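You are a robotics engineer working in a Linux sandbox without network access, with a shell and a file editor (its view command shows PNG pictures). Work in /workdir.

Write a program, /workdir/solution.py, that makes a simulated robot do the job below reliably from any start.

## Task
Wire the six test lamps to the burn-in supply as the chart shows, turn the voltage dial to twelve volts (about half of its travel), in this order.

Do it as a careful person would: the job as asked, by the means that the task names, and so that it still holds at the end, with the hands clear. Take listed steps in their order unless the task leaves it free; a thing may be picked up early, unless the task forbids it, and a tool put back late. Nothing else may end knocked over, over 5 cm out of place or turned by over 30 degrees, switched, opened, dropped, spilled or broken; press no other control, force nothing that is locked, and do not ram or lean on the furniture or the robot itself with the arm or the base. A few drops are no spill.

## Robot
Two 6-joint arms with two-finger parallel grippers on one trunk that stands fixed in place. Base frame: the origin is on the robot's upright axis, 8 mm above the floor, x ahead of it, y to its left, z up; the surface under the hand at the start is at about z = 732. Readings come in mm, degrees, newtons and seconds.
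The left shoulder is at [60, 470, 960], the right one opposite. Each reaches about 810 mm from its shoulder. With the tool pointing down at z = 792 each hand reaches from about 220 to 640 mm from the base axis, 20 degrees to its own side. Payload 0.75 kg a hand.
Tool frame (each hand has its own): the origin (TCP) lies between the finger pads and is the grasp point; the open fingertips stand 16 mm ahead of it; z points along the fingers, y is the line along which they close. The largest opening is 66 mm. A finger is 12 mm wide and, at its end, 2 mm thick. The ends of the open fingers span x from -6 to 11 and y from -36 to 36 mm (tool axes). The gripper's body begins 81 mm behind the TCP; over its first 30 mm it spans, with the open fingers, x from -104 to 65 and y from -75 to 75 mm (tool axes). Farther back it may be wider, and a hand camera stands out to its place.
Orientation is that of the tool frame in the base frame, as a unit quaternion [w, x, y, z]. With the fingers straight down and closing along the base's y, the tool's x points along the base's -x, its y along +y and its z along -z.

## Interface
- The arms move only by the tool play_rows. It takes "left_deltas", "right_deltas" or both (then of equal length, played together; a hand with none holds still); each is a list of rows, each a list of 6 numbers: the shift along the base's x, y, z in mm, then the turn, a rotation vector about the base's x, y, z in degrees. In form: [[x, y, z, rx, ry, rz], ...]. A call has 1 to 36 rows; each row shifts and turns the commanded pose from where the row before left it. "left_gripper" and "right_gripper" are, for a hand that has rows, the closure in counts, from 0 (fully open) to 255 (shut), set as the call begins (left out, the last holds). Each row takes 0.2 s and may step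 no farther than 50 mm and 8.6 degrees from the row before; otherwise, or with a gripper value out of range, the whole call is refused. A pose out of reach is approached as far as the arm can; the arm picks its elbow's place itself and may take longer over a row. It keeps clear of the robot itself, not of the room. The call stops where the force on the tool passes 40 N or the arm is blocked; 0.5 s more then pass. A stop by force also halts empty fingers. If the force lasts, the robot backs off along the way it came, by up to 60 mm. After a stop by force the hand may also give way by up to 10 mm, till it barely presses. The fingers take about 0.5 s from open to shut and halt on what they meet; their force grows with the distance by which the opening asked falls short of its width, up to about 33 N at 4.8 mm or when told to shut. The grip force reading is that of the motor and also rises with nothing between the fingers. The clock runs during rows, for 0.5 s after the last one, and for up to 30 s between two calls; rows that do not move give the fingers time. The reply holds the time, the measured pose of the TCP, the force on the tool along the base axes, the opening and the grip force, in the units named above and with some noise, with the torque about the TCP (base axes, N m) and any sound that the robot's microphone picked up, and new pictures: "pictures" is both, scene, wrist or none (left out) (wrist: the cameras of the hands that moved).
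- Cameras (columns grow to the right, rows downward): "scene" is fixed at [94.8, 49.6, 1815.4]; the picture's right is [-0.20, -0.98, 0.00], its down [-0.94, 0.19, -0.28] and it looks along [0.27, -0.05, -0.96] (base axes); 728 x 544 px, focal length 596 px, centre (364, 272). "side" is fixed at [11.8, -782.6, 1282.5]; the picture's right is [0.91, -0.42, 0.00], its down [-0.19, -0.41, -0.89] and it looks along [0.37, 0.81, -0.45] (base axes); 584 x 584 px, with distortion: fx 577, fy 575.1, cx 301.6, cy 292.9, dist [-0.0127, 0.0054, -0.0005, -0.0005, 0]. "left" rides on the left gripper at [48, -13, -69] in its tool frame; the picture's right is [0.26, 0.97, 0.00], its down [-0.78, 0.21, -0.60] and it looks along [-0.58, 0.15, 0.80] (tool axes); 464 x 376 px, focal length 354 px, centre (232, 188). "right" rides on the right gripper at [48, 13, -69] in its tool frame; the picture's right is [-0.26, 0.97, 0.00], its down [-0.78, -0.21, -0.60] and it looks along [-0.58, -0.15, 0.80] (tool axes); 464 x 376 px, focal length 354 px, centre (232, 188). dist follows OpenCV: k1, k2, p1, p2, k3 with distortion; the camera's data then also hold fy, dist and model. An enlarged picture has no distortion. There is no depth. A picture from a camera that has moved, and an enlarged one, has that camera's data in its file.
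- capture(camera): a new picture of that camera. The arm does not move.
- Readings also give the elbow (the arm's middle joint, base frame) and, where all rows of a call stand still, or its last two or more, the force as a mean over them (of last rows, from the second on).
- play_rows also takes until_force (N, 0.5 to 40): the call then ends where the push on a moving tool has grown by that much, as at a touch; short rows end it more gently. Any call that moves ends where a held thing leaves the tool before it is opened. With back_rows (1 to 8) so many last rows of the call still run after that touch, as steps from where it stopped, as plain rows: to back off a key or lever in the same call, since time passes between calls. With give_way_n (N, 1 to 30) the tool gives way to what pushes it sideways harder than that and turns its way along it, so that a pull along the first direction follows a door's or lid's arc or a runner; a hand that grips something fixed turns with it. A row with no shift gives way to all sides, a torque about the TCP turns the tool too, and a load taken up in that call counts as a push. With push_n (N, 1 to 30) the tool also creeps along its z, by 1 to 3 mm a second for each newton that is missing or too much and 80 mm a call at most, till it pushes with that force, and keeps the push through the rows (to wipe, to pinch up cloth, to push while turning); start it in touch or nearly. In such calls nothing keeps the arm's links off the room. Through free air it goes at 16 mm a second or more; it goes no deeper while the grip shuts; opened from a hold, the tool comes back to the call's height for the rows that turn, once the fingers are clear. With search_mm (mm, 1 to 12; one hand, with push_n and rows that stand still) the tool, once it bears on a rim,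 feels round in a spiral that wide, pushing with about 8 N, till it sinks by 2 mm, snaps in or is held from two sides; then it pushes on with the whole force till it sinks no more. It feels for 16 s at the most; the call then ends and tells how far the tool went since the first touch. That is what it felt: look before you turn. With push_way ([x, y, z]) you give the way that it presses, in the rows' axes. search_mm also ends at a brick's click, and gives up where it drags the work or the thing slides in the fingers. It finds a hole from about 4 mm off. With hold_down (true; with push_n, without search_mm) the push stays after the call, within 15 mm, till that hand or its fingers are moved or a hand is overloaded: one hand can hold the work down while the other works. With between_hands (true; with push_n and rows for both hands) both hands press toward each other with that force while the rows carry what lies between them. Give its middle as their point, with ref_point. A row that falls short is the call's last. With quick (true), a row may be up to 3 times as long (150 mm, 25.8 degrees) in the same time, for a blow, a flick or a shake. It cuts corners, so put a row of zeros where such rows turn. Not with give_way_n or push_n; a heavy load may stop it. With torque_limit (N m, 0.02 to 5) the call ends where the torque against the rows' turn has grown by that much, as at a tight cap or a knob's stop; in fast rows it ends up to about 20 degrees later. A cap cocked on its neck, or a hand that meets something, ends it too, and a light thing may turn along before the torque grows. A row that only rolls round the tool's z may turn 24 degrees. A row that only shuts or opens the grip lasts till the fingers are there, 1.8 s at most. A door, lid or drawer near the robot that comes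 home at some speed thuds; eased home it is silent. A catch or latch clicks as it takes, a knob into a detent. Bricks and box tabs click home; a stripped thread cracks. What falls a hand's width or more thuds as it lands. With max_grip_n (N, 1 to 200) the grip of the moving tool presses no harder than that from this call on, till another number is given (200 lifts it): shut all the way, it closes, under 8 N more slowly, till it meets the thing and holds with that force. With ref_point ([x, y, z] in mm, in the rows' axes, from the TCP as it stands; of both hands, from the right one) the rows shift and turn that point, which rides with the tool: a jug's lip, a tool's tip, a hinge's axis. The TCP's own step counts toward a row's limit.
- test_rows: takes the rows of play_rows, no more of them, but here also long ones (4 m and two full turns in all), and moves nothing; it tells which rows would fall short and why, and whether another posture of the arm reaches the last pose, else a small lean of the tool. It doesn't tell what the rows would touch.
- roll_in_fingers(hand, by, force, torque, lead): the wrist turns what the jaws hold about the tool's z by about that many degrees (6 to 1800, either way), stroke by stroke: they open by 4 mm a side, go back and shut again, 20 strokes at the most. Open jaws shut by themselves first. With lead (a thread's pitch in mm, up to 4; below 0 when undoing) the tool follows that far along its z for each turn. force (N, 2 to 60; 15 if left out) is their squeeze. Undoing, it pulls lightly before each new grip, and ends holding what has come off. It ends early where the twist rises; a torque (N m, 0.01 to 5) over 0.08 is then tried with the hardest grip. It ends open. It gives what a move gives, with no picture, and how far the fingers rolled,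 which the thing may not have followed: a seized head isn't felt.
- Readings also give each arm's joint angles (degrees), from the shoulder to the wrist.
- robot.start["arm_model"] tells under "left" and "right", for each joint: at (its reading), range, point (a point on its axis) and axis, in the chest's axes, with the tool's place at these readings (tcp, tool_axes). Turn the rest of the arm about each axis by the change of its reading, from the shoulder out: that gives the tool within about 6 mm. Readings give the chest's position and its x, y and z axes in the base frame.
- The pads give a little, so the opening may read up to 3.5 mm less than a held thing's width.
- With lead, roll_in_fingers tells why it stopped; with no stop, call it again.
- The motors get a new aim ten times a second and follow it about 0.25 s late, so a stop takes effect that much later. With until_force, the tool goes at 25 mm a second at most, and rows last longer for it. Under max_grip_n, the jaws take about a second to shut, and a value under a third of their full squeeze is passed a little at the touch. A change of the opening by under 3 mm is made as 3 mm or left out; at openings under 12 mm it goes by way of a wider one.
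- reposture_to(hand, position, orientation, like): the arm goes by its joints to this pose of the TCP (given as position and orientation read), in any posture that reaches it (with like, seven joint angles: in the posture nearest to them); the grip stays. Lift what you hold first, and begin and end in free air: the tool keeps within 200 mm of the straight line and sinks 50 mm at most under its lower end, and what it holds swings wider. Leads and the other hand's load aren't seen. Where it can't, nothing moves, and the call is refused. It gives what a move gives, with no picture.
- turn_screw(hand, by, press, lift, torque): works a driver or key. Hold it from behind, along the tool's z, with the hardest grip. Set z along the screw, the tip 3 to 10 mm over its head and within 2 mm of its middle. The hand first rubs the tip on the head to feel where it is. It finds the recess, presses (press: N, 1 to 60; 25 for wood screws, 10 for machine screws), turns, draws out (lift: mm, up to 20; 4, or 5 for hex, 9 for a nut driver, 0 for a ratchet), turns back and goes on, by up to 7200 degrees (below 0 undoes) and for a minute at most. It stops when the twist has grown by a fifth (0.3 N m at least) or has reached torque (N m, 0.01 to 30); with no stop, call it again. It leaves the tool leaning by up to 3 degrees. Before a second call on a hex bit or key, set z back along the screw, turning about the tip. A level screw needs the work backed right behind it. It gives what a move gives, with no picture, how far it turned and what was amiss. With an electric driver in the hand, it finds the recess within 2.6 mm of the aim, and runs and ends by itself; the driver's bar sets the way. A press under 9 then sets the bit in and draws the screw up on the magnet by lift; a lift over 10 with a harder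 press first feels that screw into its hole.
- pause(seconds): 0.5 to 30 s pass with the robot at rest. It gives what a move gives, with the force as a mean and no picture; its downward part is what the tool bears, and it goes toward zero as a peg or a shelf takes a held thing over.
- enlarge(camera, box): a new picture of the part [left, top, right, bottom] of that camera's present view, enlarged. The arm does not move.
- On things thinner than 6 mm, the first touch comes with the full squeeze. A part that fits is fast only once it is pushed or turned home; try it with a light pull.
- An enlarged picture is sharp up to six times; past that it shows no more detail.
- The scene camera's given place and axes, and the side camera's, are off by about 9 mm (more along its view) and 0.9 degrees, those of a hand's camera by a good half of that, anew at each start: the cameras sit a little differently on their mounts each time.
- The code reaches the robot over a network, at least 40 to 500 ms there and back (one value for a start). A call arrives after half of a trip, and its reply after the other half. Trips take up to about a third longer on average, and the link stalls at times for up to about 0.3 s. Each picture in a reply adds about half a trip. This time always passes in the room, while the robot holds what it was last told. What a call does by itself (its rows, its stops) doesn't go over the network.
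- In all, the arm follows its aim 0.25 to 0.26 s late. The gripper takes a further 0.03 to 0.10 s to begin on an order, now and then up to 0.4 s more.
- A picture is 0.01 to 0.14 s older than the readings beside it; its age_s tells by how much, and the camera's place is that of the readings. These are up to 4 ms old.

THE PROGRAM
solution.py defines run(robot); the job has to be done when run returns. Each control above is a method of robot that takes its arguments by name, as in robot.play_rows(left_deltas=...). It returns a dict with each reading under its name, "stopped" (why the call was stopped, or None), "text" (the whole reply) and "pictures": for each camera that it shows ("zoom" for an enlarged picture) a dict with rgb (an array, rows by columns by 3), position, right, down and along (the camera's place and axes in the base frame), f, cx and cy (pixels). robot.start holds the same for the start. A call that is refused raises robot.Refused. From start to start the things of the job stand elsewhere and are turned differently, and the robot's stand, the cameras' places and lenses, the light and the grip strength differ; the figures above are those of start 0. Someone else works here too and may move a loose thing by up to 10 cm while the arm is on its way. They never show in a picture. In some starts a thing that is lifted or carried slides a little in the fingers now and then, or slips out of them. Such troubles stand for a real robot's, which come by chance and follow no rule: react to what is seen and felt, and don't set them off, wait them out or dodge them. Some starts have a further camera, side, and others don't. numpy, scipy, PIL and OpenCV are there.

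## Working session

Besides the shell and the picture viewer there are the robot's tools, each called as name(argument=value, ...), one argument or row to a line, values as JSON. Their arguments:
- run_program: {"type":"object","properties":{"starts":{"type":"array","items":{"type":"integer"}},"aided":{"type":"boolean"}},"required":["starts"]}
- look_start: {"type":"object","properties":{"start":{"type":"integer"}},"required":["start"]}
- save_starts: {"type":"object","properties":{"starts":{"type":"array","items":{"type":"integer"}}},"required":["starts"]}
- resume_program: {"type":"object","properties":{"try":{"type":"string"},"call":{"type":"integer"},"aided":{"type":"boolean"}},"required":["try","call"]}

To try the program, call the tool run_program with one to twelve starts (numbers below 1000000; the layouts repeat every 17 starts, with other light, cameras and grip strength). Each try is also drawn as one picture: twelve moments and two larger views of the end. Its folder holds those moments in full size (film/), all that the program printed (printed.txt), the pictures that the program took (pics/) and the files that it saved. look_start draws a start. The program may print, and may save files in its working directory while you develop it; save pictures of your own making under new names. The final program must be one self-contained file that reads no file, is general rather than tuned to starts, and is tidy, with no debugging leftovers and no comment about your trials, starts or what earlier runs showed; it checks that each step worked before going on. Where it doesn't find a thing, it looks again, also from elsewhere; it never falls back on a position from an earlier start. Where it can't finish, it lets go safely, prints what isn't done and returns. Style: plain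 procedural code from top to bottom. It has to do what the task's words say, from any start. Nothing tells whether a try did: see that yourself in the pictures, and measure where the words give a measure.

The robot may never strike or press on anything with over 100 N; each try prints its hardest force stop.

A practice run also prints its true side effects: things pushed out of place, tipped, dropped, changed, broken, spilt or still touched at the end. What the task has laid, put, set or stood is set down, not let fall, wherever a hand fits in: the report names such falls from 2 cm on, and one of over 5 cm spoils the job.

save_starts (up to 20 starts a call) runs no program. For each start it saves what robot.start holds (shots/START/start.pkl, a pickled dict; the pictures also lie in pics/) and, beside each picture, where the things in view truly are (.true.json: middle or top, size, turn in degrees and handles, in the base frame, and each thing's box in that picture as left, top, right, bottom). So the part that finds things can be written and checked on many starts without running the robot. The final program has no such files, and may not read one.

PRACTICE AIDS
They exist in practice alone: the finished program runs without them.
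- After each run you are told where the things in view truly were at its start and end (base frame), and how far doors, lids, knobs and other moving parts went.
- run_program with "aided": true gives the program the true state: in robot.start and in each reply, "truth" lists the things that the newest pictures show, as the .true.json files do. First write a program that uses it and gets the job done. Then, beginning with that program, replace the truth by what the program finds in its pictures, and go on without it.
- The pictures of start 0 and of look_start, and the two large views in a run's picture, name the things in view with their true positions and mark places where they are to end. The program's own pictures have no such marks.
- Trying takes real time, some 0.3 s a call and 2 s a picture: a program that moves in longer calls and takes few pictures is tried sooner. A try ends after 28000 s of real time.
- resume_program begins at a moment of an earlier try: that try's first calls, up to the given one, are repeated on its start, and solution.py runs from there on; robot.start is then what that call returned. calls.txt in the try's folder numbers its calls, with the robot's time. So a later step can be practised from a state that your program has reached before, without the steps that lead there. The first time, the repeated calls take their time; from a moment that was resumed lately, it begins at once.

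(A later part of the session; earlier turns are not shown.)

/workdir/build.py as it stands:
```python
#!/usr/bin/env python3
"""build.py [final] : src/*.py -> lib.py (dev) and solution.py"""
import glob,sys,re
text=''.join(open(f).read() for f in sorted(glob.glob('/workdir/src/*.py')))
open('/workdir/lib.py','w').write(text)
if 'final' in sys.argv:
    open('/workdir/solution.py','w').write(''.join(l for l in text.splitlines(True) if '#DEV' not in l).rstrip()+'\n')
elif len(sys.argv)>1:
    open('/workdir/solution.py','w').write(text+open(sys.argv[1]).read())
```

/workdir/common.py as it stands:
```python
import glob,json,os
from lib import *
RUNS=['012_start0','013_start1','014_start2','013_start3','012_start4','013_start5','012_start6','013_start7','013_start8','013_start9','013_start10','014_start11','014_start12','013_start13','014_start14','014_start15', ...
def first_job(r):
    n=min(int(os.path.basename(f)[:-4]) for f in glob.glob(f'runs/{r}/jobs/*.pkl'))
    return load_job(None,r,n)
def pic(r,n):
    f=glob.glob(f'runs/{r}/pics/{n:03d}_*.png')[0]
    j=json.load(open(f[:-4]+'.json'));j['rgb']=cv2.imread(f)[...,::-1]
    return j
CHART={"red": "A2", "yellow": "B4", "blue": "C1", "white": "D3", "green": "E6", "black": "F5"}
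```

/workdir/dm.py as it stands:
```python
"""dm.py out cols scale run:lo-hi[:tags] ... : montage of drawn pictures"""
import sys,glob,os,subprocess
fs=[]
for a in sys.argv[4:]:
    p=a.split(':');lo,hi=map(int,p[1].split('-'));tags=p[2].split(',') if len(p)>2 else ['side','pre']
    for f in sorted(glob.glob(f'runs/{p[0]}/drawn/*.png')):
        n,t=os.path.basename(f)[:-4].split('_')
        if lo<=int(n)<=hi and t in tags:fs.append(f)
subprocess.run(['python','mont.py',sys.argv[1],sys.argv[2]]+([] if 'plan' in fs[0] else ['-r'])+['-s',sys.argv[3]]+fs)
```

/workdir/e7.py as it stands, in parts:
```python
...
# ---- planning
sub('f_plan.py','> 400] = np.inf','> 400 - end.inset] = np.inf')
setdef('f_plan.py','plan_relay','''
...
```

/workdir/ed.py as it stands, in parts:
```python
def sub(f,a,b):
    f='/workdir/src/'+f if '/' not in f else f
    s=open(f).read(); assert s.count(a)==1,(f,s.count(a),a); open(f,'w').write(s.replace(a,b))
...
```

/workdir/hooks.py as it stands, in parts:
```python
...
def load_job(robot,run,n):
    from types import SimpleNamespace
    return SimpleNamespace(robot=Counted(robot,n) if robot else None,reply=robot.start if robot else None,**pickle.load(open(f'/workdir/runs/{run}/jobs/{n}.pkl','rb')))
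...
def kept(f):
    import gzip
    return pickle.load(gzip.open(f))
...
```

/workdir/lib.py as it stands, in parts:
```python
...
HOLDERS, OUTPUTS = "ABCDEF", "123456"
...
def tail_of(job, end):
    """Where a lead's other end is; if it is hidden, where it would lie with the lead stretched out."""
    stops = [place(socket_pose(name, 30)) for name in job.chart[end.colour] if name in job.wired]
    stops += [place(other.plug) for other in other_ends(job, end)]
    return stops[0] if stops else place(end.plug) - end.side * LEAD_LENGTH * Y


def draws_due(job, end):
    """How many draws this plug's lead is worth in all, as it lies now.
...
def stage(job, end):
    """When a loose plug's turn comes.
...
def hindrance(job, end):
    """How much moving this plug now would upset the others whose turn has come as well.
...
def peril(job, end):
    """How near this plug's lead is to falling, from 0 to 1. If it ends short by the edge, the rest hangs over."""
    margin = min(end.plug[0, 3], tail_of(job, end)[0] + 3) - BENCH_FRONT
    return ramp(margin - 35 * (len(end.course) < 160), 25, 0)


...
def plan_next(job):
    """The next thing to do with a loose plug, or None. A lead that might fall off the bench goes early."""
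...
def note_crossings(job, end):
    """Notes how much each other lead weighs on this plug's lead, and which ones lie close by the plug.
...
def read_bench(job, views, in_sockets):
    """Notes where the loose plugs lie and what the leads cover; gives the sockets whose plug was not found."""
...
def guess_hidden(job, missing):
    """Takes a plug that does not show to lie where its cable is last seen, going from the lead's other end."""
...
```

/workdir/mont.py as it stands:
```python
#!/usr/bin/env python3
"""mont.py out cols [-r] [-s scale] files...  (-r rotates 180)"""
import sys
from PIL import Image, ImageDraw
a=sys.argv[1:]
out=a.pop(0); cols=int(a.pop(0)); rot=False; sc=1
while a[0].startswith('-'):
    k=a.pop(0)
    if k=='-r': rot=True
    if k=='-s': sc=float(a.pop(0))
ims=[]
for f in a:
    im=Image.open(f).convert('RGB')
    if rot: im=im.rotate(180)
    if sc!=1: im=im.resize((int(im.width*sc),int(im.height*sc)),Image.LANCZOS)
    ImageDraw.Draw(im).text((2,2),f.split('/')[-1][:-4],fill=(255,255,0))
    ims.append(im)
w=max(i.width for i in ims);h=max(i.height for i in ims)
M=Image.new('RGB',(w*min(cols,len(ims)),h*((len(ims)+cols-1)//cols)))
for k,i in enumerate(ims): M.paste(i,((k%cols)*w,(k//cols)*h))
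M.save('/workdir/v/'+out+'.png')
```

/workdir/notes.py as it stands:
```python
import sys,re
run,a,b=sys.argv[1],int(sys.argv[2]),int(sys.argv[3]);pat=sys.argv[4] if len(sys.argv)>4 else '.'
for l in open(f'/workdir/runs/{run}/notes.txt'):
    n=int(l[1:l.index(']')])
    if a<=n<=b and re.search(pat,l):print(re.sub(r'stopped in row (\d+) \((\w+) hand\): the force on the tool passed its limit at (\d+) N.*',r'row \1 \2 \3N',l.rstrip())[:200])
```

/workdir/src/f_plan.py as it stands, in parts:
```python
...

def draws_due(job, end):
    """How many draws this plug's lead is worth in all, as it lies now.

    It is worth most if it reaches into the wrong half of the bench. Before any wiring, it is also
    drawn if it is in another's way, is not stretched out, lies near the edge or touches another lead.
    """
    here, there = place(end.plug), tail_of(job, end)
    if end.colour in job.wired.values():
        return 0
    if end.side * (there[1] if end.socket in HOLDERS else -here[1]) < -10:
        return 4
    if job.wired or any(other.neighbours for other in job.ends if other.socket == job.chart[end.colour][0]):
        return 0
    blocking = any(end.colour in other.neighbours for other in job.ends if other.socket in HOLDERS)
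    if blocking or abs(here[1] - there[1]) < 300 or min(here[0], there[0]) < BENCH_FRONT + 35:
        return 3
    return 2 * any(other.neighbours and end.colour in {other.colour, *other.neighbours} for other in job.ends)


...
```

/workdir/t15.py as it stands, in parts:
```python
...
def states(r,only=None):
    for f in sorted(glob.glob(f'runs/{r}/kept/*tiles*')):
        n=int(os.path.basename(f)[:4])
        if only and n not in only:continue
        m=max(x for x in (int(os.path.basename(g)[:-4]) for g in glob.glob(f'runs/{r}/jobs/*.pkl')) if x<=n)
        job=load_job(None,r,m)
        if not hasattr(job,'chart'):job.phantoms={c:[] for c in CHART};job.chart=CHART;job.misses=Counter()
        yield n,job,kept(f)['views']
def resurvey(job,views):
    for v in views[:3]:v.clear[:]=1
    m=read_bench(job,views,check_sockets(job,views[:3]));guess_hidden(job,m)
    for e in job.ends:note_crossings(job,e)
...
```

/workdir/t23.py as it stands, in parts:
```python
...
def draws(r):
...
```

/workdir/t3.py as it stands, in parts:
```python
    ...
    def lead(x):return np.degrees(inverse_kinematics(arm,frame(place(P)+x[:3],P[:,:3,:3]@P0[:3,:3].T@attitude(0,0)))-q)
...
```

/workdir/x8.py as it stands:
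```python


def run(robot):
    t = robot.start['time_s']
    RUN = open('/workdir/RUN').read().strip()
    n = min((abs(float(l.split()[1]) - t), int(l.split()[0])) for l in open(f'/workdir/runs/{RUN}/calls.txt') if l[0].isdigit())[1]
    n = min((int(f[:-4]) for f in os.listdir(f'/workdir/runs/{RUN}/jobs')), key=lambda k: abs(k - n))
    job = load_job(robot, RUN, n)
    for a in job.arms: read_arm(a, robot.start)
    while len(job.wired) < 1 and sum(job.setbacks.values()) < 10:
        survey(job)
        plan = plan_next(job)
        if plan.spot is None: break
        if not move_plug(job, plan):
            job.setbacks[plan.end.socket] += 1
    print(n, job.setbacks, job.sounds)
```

View /workdir/v/p158.png

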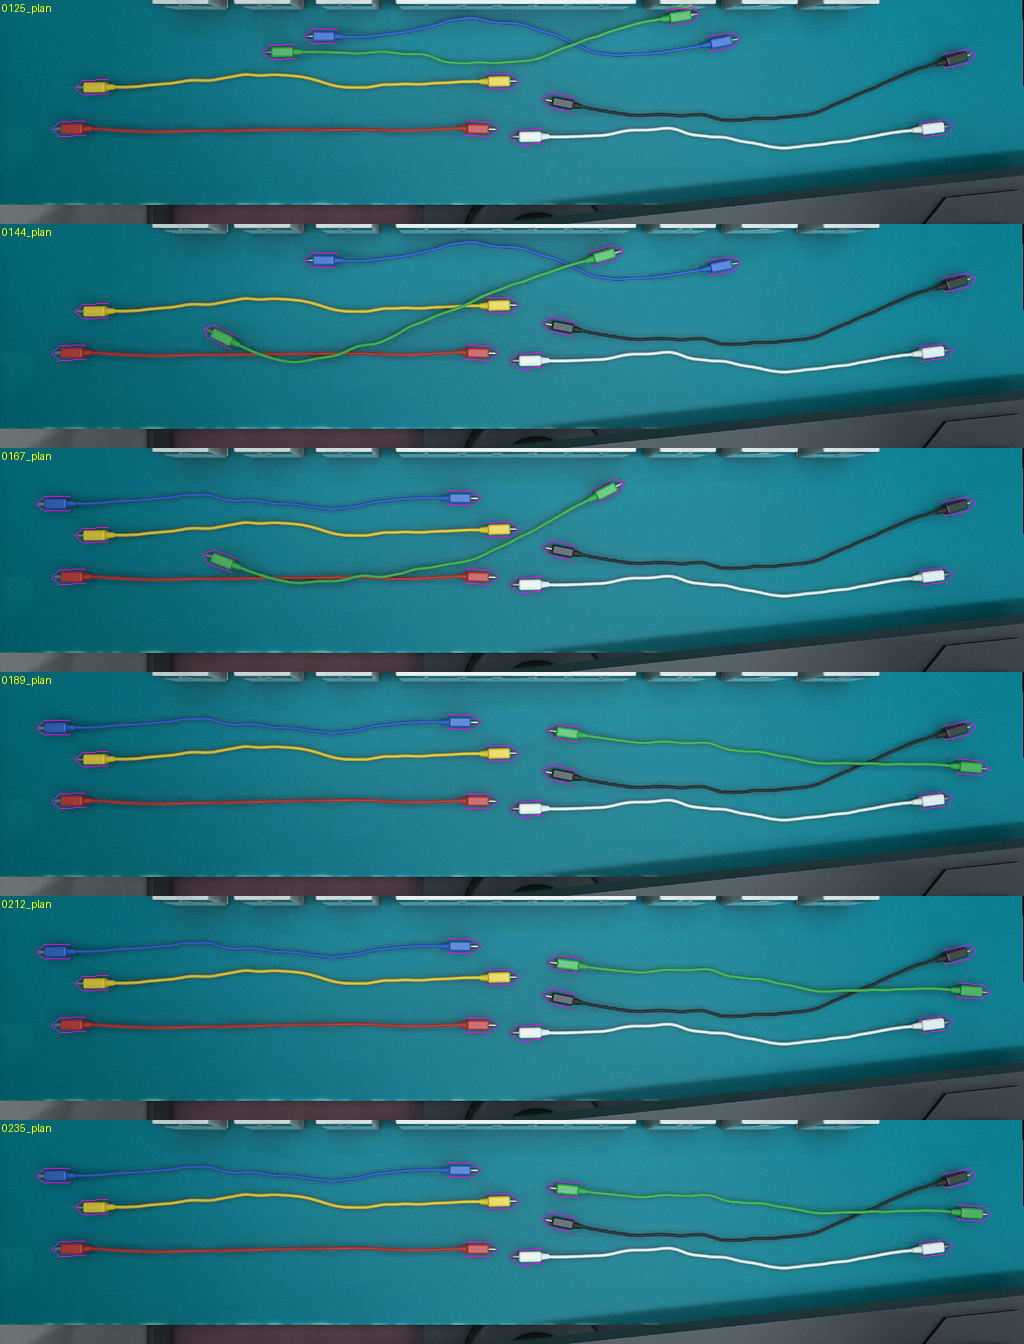

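resume_program(
  try="033_start158",
  call=143,
)

```text
start 158: the program ran to its end; ended at 809 s after 178 calls; force stops 0; side effects: bi green lead b is still touched; picture: runs/035_start158/film.png
truly, at the start (base frame, mm): red lead middle [328.0, 138.0, 737.0]; red plug middle [336.0, 390.0, 740.0], turned -47.0 degrees; red plug middle [315.0, -113.0, 740.0], turned -102.0 degrees; yellow lead middle [222.0, 18.0, 736.0]; yellow plug middle [259.0, 267.0, 740.0], turned -72.0 degrees; blue lead middle [399.0, 24.0, 736.0]; blue plug middle [426.0, 271.0, 740.0], turned -68.0 degrees; blue plug middle [366.0, -220.0, 740.0], turned -128.0 degrees; white lead middle [267.0, -32.0, 736.0]; white plug middle [289.0, 219.0, 740.0], turned -89.0 degrees; white plug middle [244.0, -283.0, 740.0], turned -56.0 degrees; green lead middle [388.0, 75.0, 737.0]; green plug middle [412.0, 324.0, 740.0], turned -113.0 degrees; green plug middle [403.0, -172.0, 740.0], turned -57.0 degrees; black lead middle [313.0, 42.0, 737.0]; black plug middle [308.0, 291.0, 740.0], turned -19.0 degrees
truly, at the end (base frame, mm): red lead middle [316.0, 344.0, 739.0]; red plug middle [344.0, 595.0, 740.0], turned 174.0 degrees; red plug middle [297.0, 92.0, 740.0], turned -4.0 degrees; yellow lead middle [371.0, 310.0, 736.0]; yellow plug middle [393.0, 561.0, 740.0], turned -5.0 degrees; yellow plug middle [347.0, 60.0, 740.0], turned -3.0 degrees; blue lead middle [412.0, 356.0, 736.0]; blue plug middle [440.0, 606.0, 740.0], turned 83.0 degrees; blue plug middle [387.0, 105.0, 740.0], turned 148.0 degrees; white lead middle [259.0, -219.0, 736.0]; white plug middle [315.0, 24.0, 740.0], turned -143.0 degrees; white plug middle [232.0, -469.0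, 740.0], turned 167.0 degrees; green lead middle [233.0, -100.0, 48.0]; green plug middle [174.0, -98.0, 53.0], turned 34.0 degrees; green plug middle [103.0, -82.0, 154.0], turned 110.0 degrees; black lead middle [312.0, -252.0, 736.0]
143 Counter() thud, thud
```

```bash
cd /workdir && python notes.py 035_start158 28 230 | cut -c1-170 | head -40; grep thud runs/035_start158/texts.txt; python dm.py p158 1 .8 035_start158:100-230:plan
```

```text
[163] weak green 0.71 [-225.3 -267.2 6.5 120.3]
[164] survey  missing 0 13
[164] ranks blueC*C:17/0
[164] PLAN blue C left [-34.9 235.4 6.5 89.4] tilt 10.00 [-4.2 0. -4.4] roll -21 [-55. 570. 6.5 90. ] draw rev
[166] rig left 105 105 [ 0.5 -0.2 -0.2] [0.7 0.3 0.5]
[166] side [80.1 72.4 72.7 4. -6.7] [-0.3 -1.6 0. -0.5 0. 0. ]
[168] both [77.5 89.7] [-0.2 -0.4 -0.3 0.8 -0.8 -5. ] 6.17 1
[172] at [-0.3 0.3 0.5 -0.2 -0.6 -0.2] 22.60
[173] width 11.70
[177] hoist [90.] [-80.] [0.] 13.27 11.70 [-55. 75. 6.5]
[202] weak green 0.71 [-228. -269.5 6.5 122.2]
[203] survey  missing 0 13
[203] ranks whiteD*D:41/50
[203] PLAN white D right [-149.9 -525.8 6.5 -83.5] tilt 20.00 [-3.7 0. -3.6] roll -28 [-105. -520. 6.5 -96. ] draw
[205] rig right 23 23 [ 0.7 -0.3 0.1] [5.2 4.4 3.9]
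[205] side [71.9 72.2 70.1 31.3 -3.5] [ -2.7 2.7 0.9 -0.3 -10. 21.3]
[205] replan 11.50 right tilt 20.00 [-3.7 0. -3.6] roll -28 [-105. -520. 6.5 -96. ]
[207] both [72.2 92.5] [-0.1 -0.3 -1.7 1. 9.7 5.3] 5.63 1
[210] at [-0.1 -0. 0.4 0. 0.2 -0.2] 23.00
[211] width 13.70
[216] hoist [90.] [120.] [0.] 27.88 11.70 [-53.3 -27.7 6.5]
[214] ['heard: thud, thud']
```

View /workdir/v/p158.png

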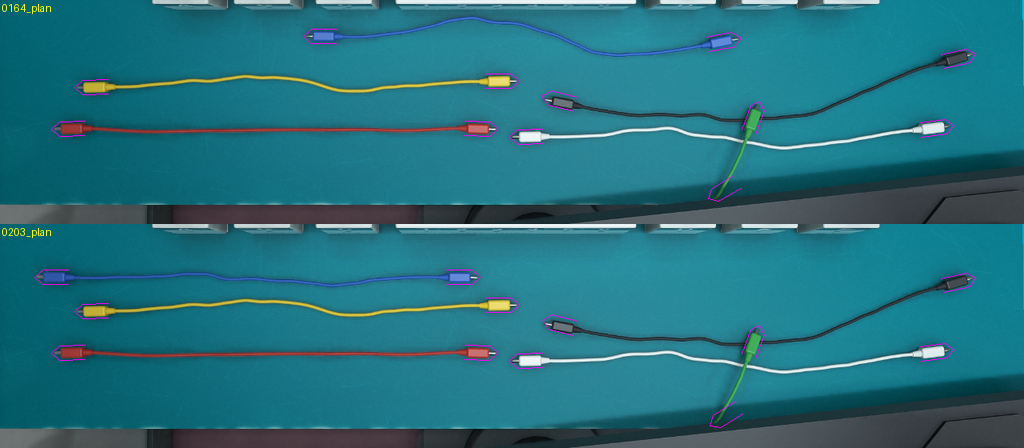

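```bash
cd /workdir && cat t15.py; cat > t42.py <<'E'
import sys,glob,os
from lib import *
def load(run,n):
    k=kept(f'runs/{run}/kept/{n:04d}_tiles.pkl')
    j=max(x for x in (int(f[:-4]) for f in os.listdir(f'runs/{run}/jobs')) if x<=n)
    job=load_job(None,run,j);job.wired=k['wired'];views=k['views']
    guess_hidden(job,read_bench(job,views,[]))
    for e in job.ends:note_crossings(job,e)
    return job,views
if __name__=='__main__':
  for a in sys.argv[1:]:
    run,n=a.split(':');job,views=load(run,int(n))
    for e in job.ends:
        if e.colour in('green','white','black'):print(e.colour,e.socket,pp(e.plug)[:4],round(e.match,2),len(e.course),'stage',stage(job,e),'due',draws_due(job,e),job.draws[e.colour],'hind',round(hindrance(job,e)),'peril',round(peril(job,e),2),e.neighbours)
    p=plan_next(job);print(p.end.colour,p.end.socket,p.drawing,p.end.inset)
E
python t42.py 035_start158:203
```

```text
from common import *
import sys,time,lib
def states(r,only=None):
    for f in sorted(glob.glob(f'runs/{r}/kept/*tiles*')):
        n=int(os.path.basename(f)[:4])
        if only and n not in only:continue
        m=max(x for x in (int(os.path.basename(g)[:-4]) for g in glob.glob(f'runs/{r}/jobs/*.pkl')) if x<=n)
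        job=load_job(None,r,m)
        if not hasattr(job,'chart'):job.phantoms={c:[] for c in CHART};job.chart=CHART;job.misses=Counter()
        yield n,job,kept(f)['views']
def resurvey(job,views):
    for v in views[:3]:v.clear[:]=1
    m=read_bench(job,views,check_sockets(job,views[:3]));guess_hidden(job,m)
    for e in job.ends:note_crossings(job,e)
def show(p):
    print(None) if p is None else note('PLAN %.0f'%p.cost,p.end.colour,p.end.socket,p.end.inset,p.arm.name,pp(p.end.plug)[:4],'tilt',tilt_of(p.grip),place(p.grip),'roll',p.roll,None if p.spot is None else pp(p.spot)[:4])
if __name__=='__main__':
  for a in sys.argv[1:]:
    r,*ns=a.split(':')
    for n,job,views in states(r,[int(x) for x in ns]):
        print('==',r,n);t=time.time();resurvey(job,views);t1=time.time();p=plan_next(job);show(p);print('%.1f %.1f'%(t1-t,time.time()-t1))
        if p and os.environ.get('M'):job.misses[p.end.colour]=2;t=time.time();show(plan_next(job));print('%.1f'%(time.time()-t))
weak green 0.71 [-228. -269.5 6.5 122.2]
green E [-140.3 -300.9    6.5  -19.1] 0.99 44 stage 2 due 0 1 hind 0 peril 1.0 {'white'}
green 6 [-228.  -269.5    6.5  122.2] 0.71 44 stage 1 due 0 1 hind 19 peril 1.0 set()
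white D [-149.9 -525.8    6.5  -83.5] 1.0 252 stage 0 due 3 1 hind 50 peril 0.0 set()
white 3 [-160.7  -22.5    6.5   90.9] 1.04 252 stage 3 due 3 1 hind 0 peril 0.0 set()
black F [ -63.  -553.9    6.5  -77.3] 0.88 246 stage 2 due 0 1 hind 44 peril 0.0 set()
black 5 [-115.9  -62.8    6.5   75.8] 0.91 246 stage 1 due 0 1 hind 47 peril 0.0 set()
ranks whiteD*D:41/50
white D True 0
```

```bash
cd /workdir && python - <<'E'
from ed import *
import re
s=open('src/f_plan.py').read()
m=re.search(r'def peril\(.*?\n\n\n',s,re.S); text=m.group(0)
s=s.replace(text,'').replace('def draws_due(',text+'def draws_due(')
open('src/f_plan.py','w').write(s)
sub('f_plan.py',"""    It is worth most if it reaches into the wrong half of the bench. Before any wiring, it is also
    drawn if it is in another's way, is not stretched out, lies near the edge or touches another lead.
""","""    It is worth most if it reaches into the wrong half of the bench or is about to fall. Before any wiring,
    it is also drawn if it is in another's way, is not stretched out, lies near the edge or touches another lead.
""")
sub('f_plan.py',"-here[1]) < -10:\n","-here[1]) < -10 or peril(job, end) > .7:\n")
E
python build.py x8.py; python t42.py 035_start158:203 035_start158:164 | grep -v -E "^(white|black)"
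```

```text
weak green 0.71 [-228. -269.5 6.5 122.2]
green E [-140.3 -300.9    6.5  -19.1] 0.99 44 stage 0 due 4 1 hind 180 peril 1.0 {'white'}
green 6 [-228.  -269.5    6.5  122.2] 0.71 44 stage 3 due 4 1 hind 6 peril 1.0 set()
ranks greenE*E:41/-70
green E True 0
weak green 0.71 [-225.3 -267.2 6.5 120.3]
green E [-140.3 -300.9    6.5  -19.2] 0.99 43 stage 0 due 4 1 hind 180 peril 1.0 {'white'}
green 6 [-225.3 -267.2    6.5  120.3] 0.71 43 stage 3 due 4 1 hind 56 peril 1.0 set()
ranks greenE*E:41/-70
green E True 0
```

resume_program(
  try="033_start158",
  call=143,
)

```text
start 158: the program ran to its end; ended at 580 s after 89 calls; force stops 0; side effects: none; picture: runs/036_start158/film.png
truly, at the start (base frame, mm): red lead middle [328.0, 138.0, 737.0]; red plug middle [336.0, 390.0, 740.0], turned -47.0 degrees; red plug middle [315.0, -113.0, 740.0], turned -102.0 degrees; yellow lead middle [222.0, 18.0, 736.0]; yellow plug middle [259.0, 267.0, 740.0], turned -72.0 degrees; blue lead middle [399.0, 24.0, 736.0]; blue plug middle [426.0, 271.0, 740.0], turned -68.0 degrees; blue plug middle [366.0, -220.0, 740.0], turned -128.0 degrees; white lead middle [267.0, -32.0, 736.0]; white plug middle [289.0, 219.0, 740.0], turned -89.0 degrees; white plug middle [244.0, -283.0, 740.0], turned -56.0 degrees; green lead middle [388.0, 75.0, 737.0]; green plug middle [412.0, 324.0, 740.0], turned -113.0 degrees; green plug middle [403.0, -172.0, 740.0], turned -57.0 degrees; black lead middle [313.0, 42.0, 737.0]; black plug middle [308.0, 291.0, 740.0], turned -19.0 degrees
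truly, at the end (base frame, mm): red lead middle [316.0, 344.0, 739.0]; red plug middle [344.0, 595.0, 740.0], turned 174.0 degrees; red plug middle [303.0, 92.0, 740.0], turned 1.0 degrees; yellow lead middle [372.0, 310.0, 736.0]; yellow plug middle [393.0, 561.0, 740.0], turned 54.0 degrees; yellow plug middle [361.0, 60.0, 740.0], turned 91.0 degrees; blue lead middle [411.0, 354.0, 736.0]; blue plug middle [440.0, 605.0, 740.0], turned 66.0 degrees; blue plug middle [387.0, 103.0, 740.0], turned 43.0 degrees; white lead middle [246.0, -221.0, 736.0]; white plug middle [274.0, 28.0, 740.0], turned 96.0 degrees; white plug middle [231.0, -471.0, 740.0], turned 52.0 degrees; green lead middle [312.0, -277.0, 738.0]; green plug middle [362.0, -30.0, 740.0], turned 74.0 degrees; green plug middle [269.0, -524.0, 742.0], turned -98.0 degrees; black lead middle [282.0, -264.0, 736.0]
143 Counter()
```

```bash
cd /workdir && python build.py empty.py && cat > t43.py <<'E'
import sys,re,glob,numpy as np
tot=same=0
for f in sorted(sum([glob.glob(f'runs/{r}_start*/notes.txt') for r in sys.argv[1:]],[])):
    for l in open(f):
        if ' PLAN ' in l and ' draw' in l:
            b=[np.array(x.split(),float) for x in re.findall(r'\[([^\]]*)\]',l)]
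            tot+=1
            if np.linalg.norm(b[1][:2]-b[-1][:2])<18:same+=1;print(f[5:-10],l[:30].strip(),end='; ')
print(tot,same)
E
python t43.py 027 028 033
cat > t44.py <<'E'
import lib,sys,glob,os
lib.note=lambda *a:0
from t15 import *
for r in sys.argv[1:]:
  for d in sorted(glob.glob(f'runs/{r}_start*')):
    for n,job,views in states(d[5:]):
        if len(job.wired)>1:break
        resurvey(job,views)
        for e in job.ends:
            if e.socket in HOLDERS and peril(job,e)>.3:print(d[5:],n,e.colour,round(peril(job,e),2),len(e.course),e.plug[0,3].round(),tail_of(job,e)[0].round(),flush=True)
E
(timeout 560 python t44.py 033 > o1.txt 2>&1 &  timeout 560 python t44.py 028 027 > o2.txt 2>&1; wait); cat o1.txt o2.txt
```

```text
027_start92 [150] PLAN black F right [ -57; 027_start93 [172] PLAN green E right [ -64; 027_start93 [219] PLAN blue C left [-38.6; 027_start93 [242] PLAN red A left [-110.9; 027_start93 [305] PLAN white D right [-173; 027_start98 [124] PLAN blue C left [-64.9; 028_start105 [148] PLAN white D right [ -44; 028_start105 [194] PLAN green E right [-178; 028_start110 [236] PLAN black F right [-116; 033_start125 [152] PLAN black F right [-104; 033_start141 [101] PLAN white D right [-151; 033_start141 [193] PLAN black F right [-108; 033_start144 [219] PLAN black F right [-115; 033_start161 [223] PLAN red A left [-157.7; 251 14
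033_start158 162 green 1.0 44 -140.0 -227.0
033_start158 200 green 1.0 44 -140.0 -227.0
```

```bash
cd /workdir && python build.py final && python lint.py | head -4 && cp solution.py final_037.py && python build.py empty.py && cp -r src src_037
```

```text
unused top {'run'}
UNDEFINED top name
unused attrs {None}
1935 lines; long [] triple blank 0
```

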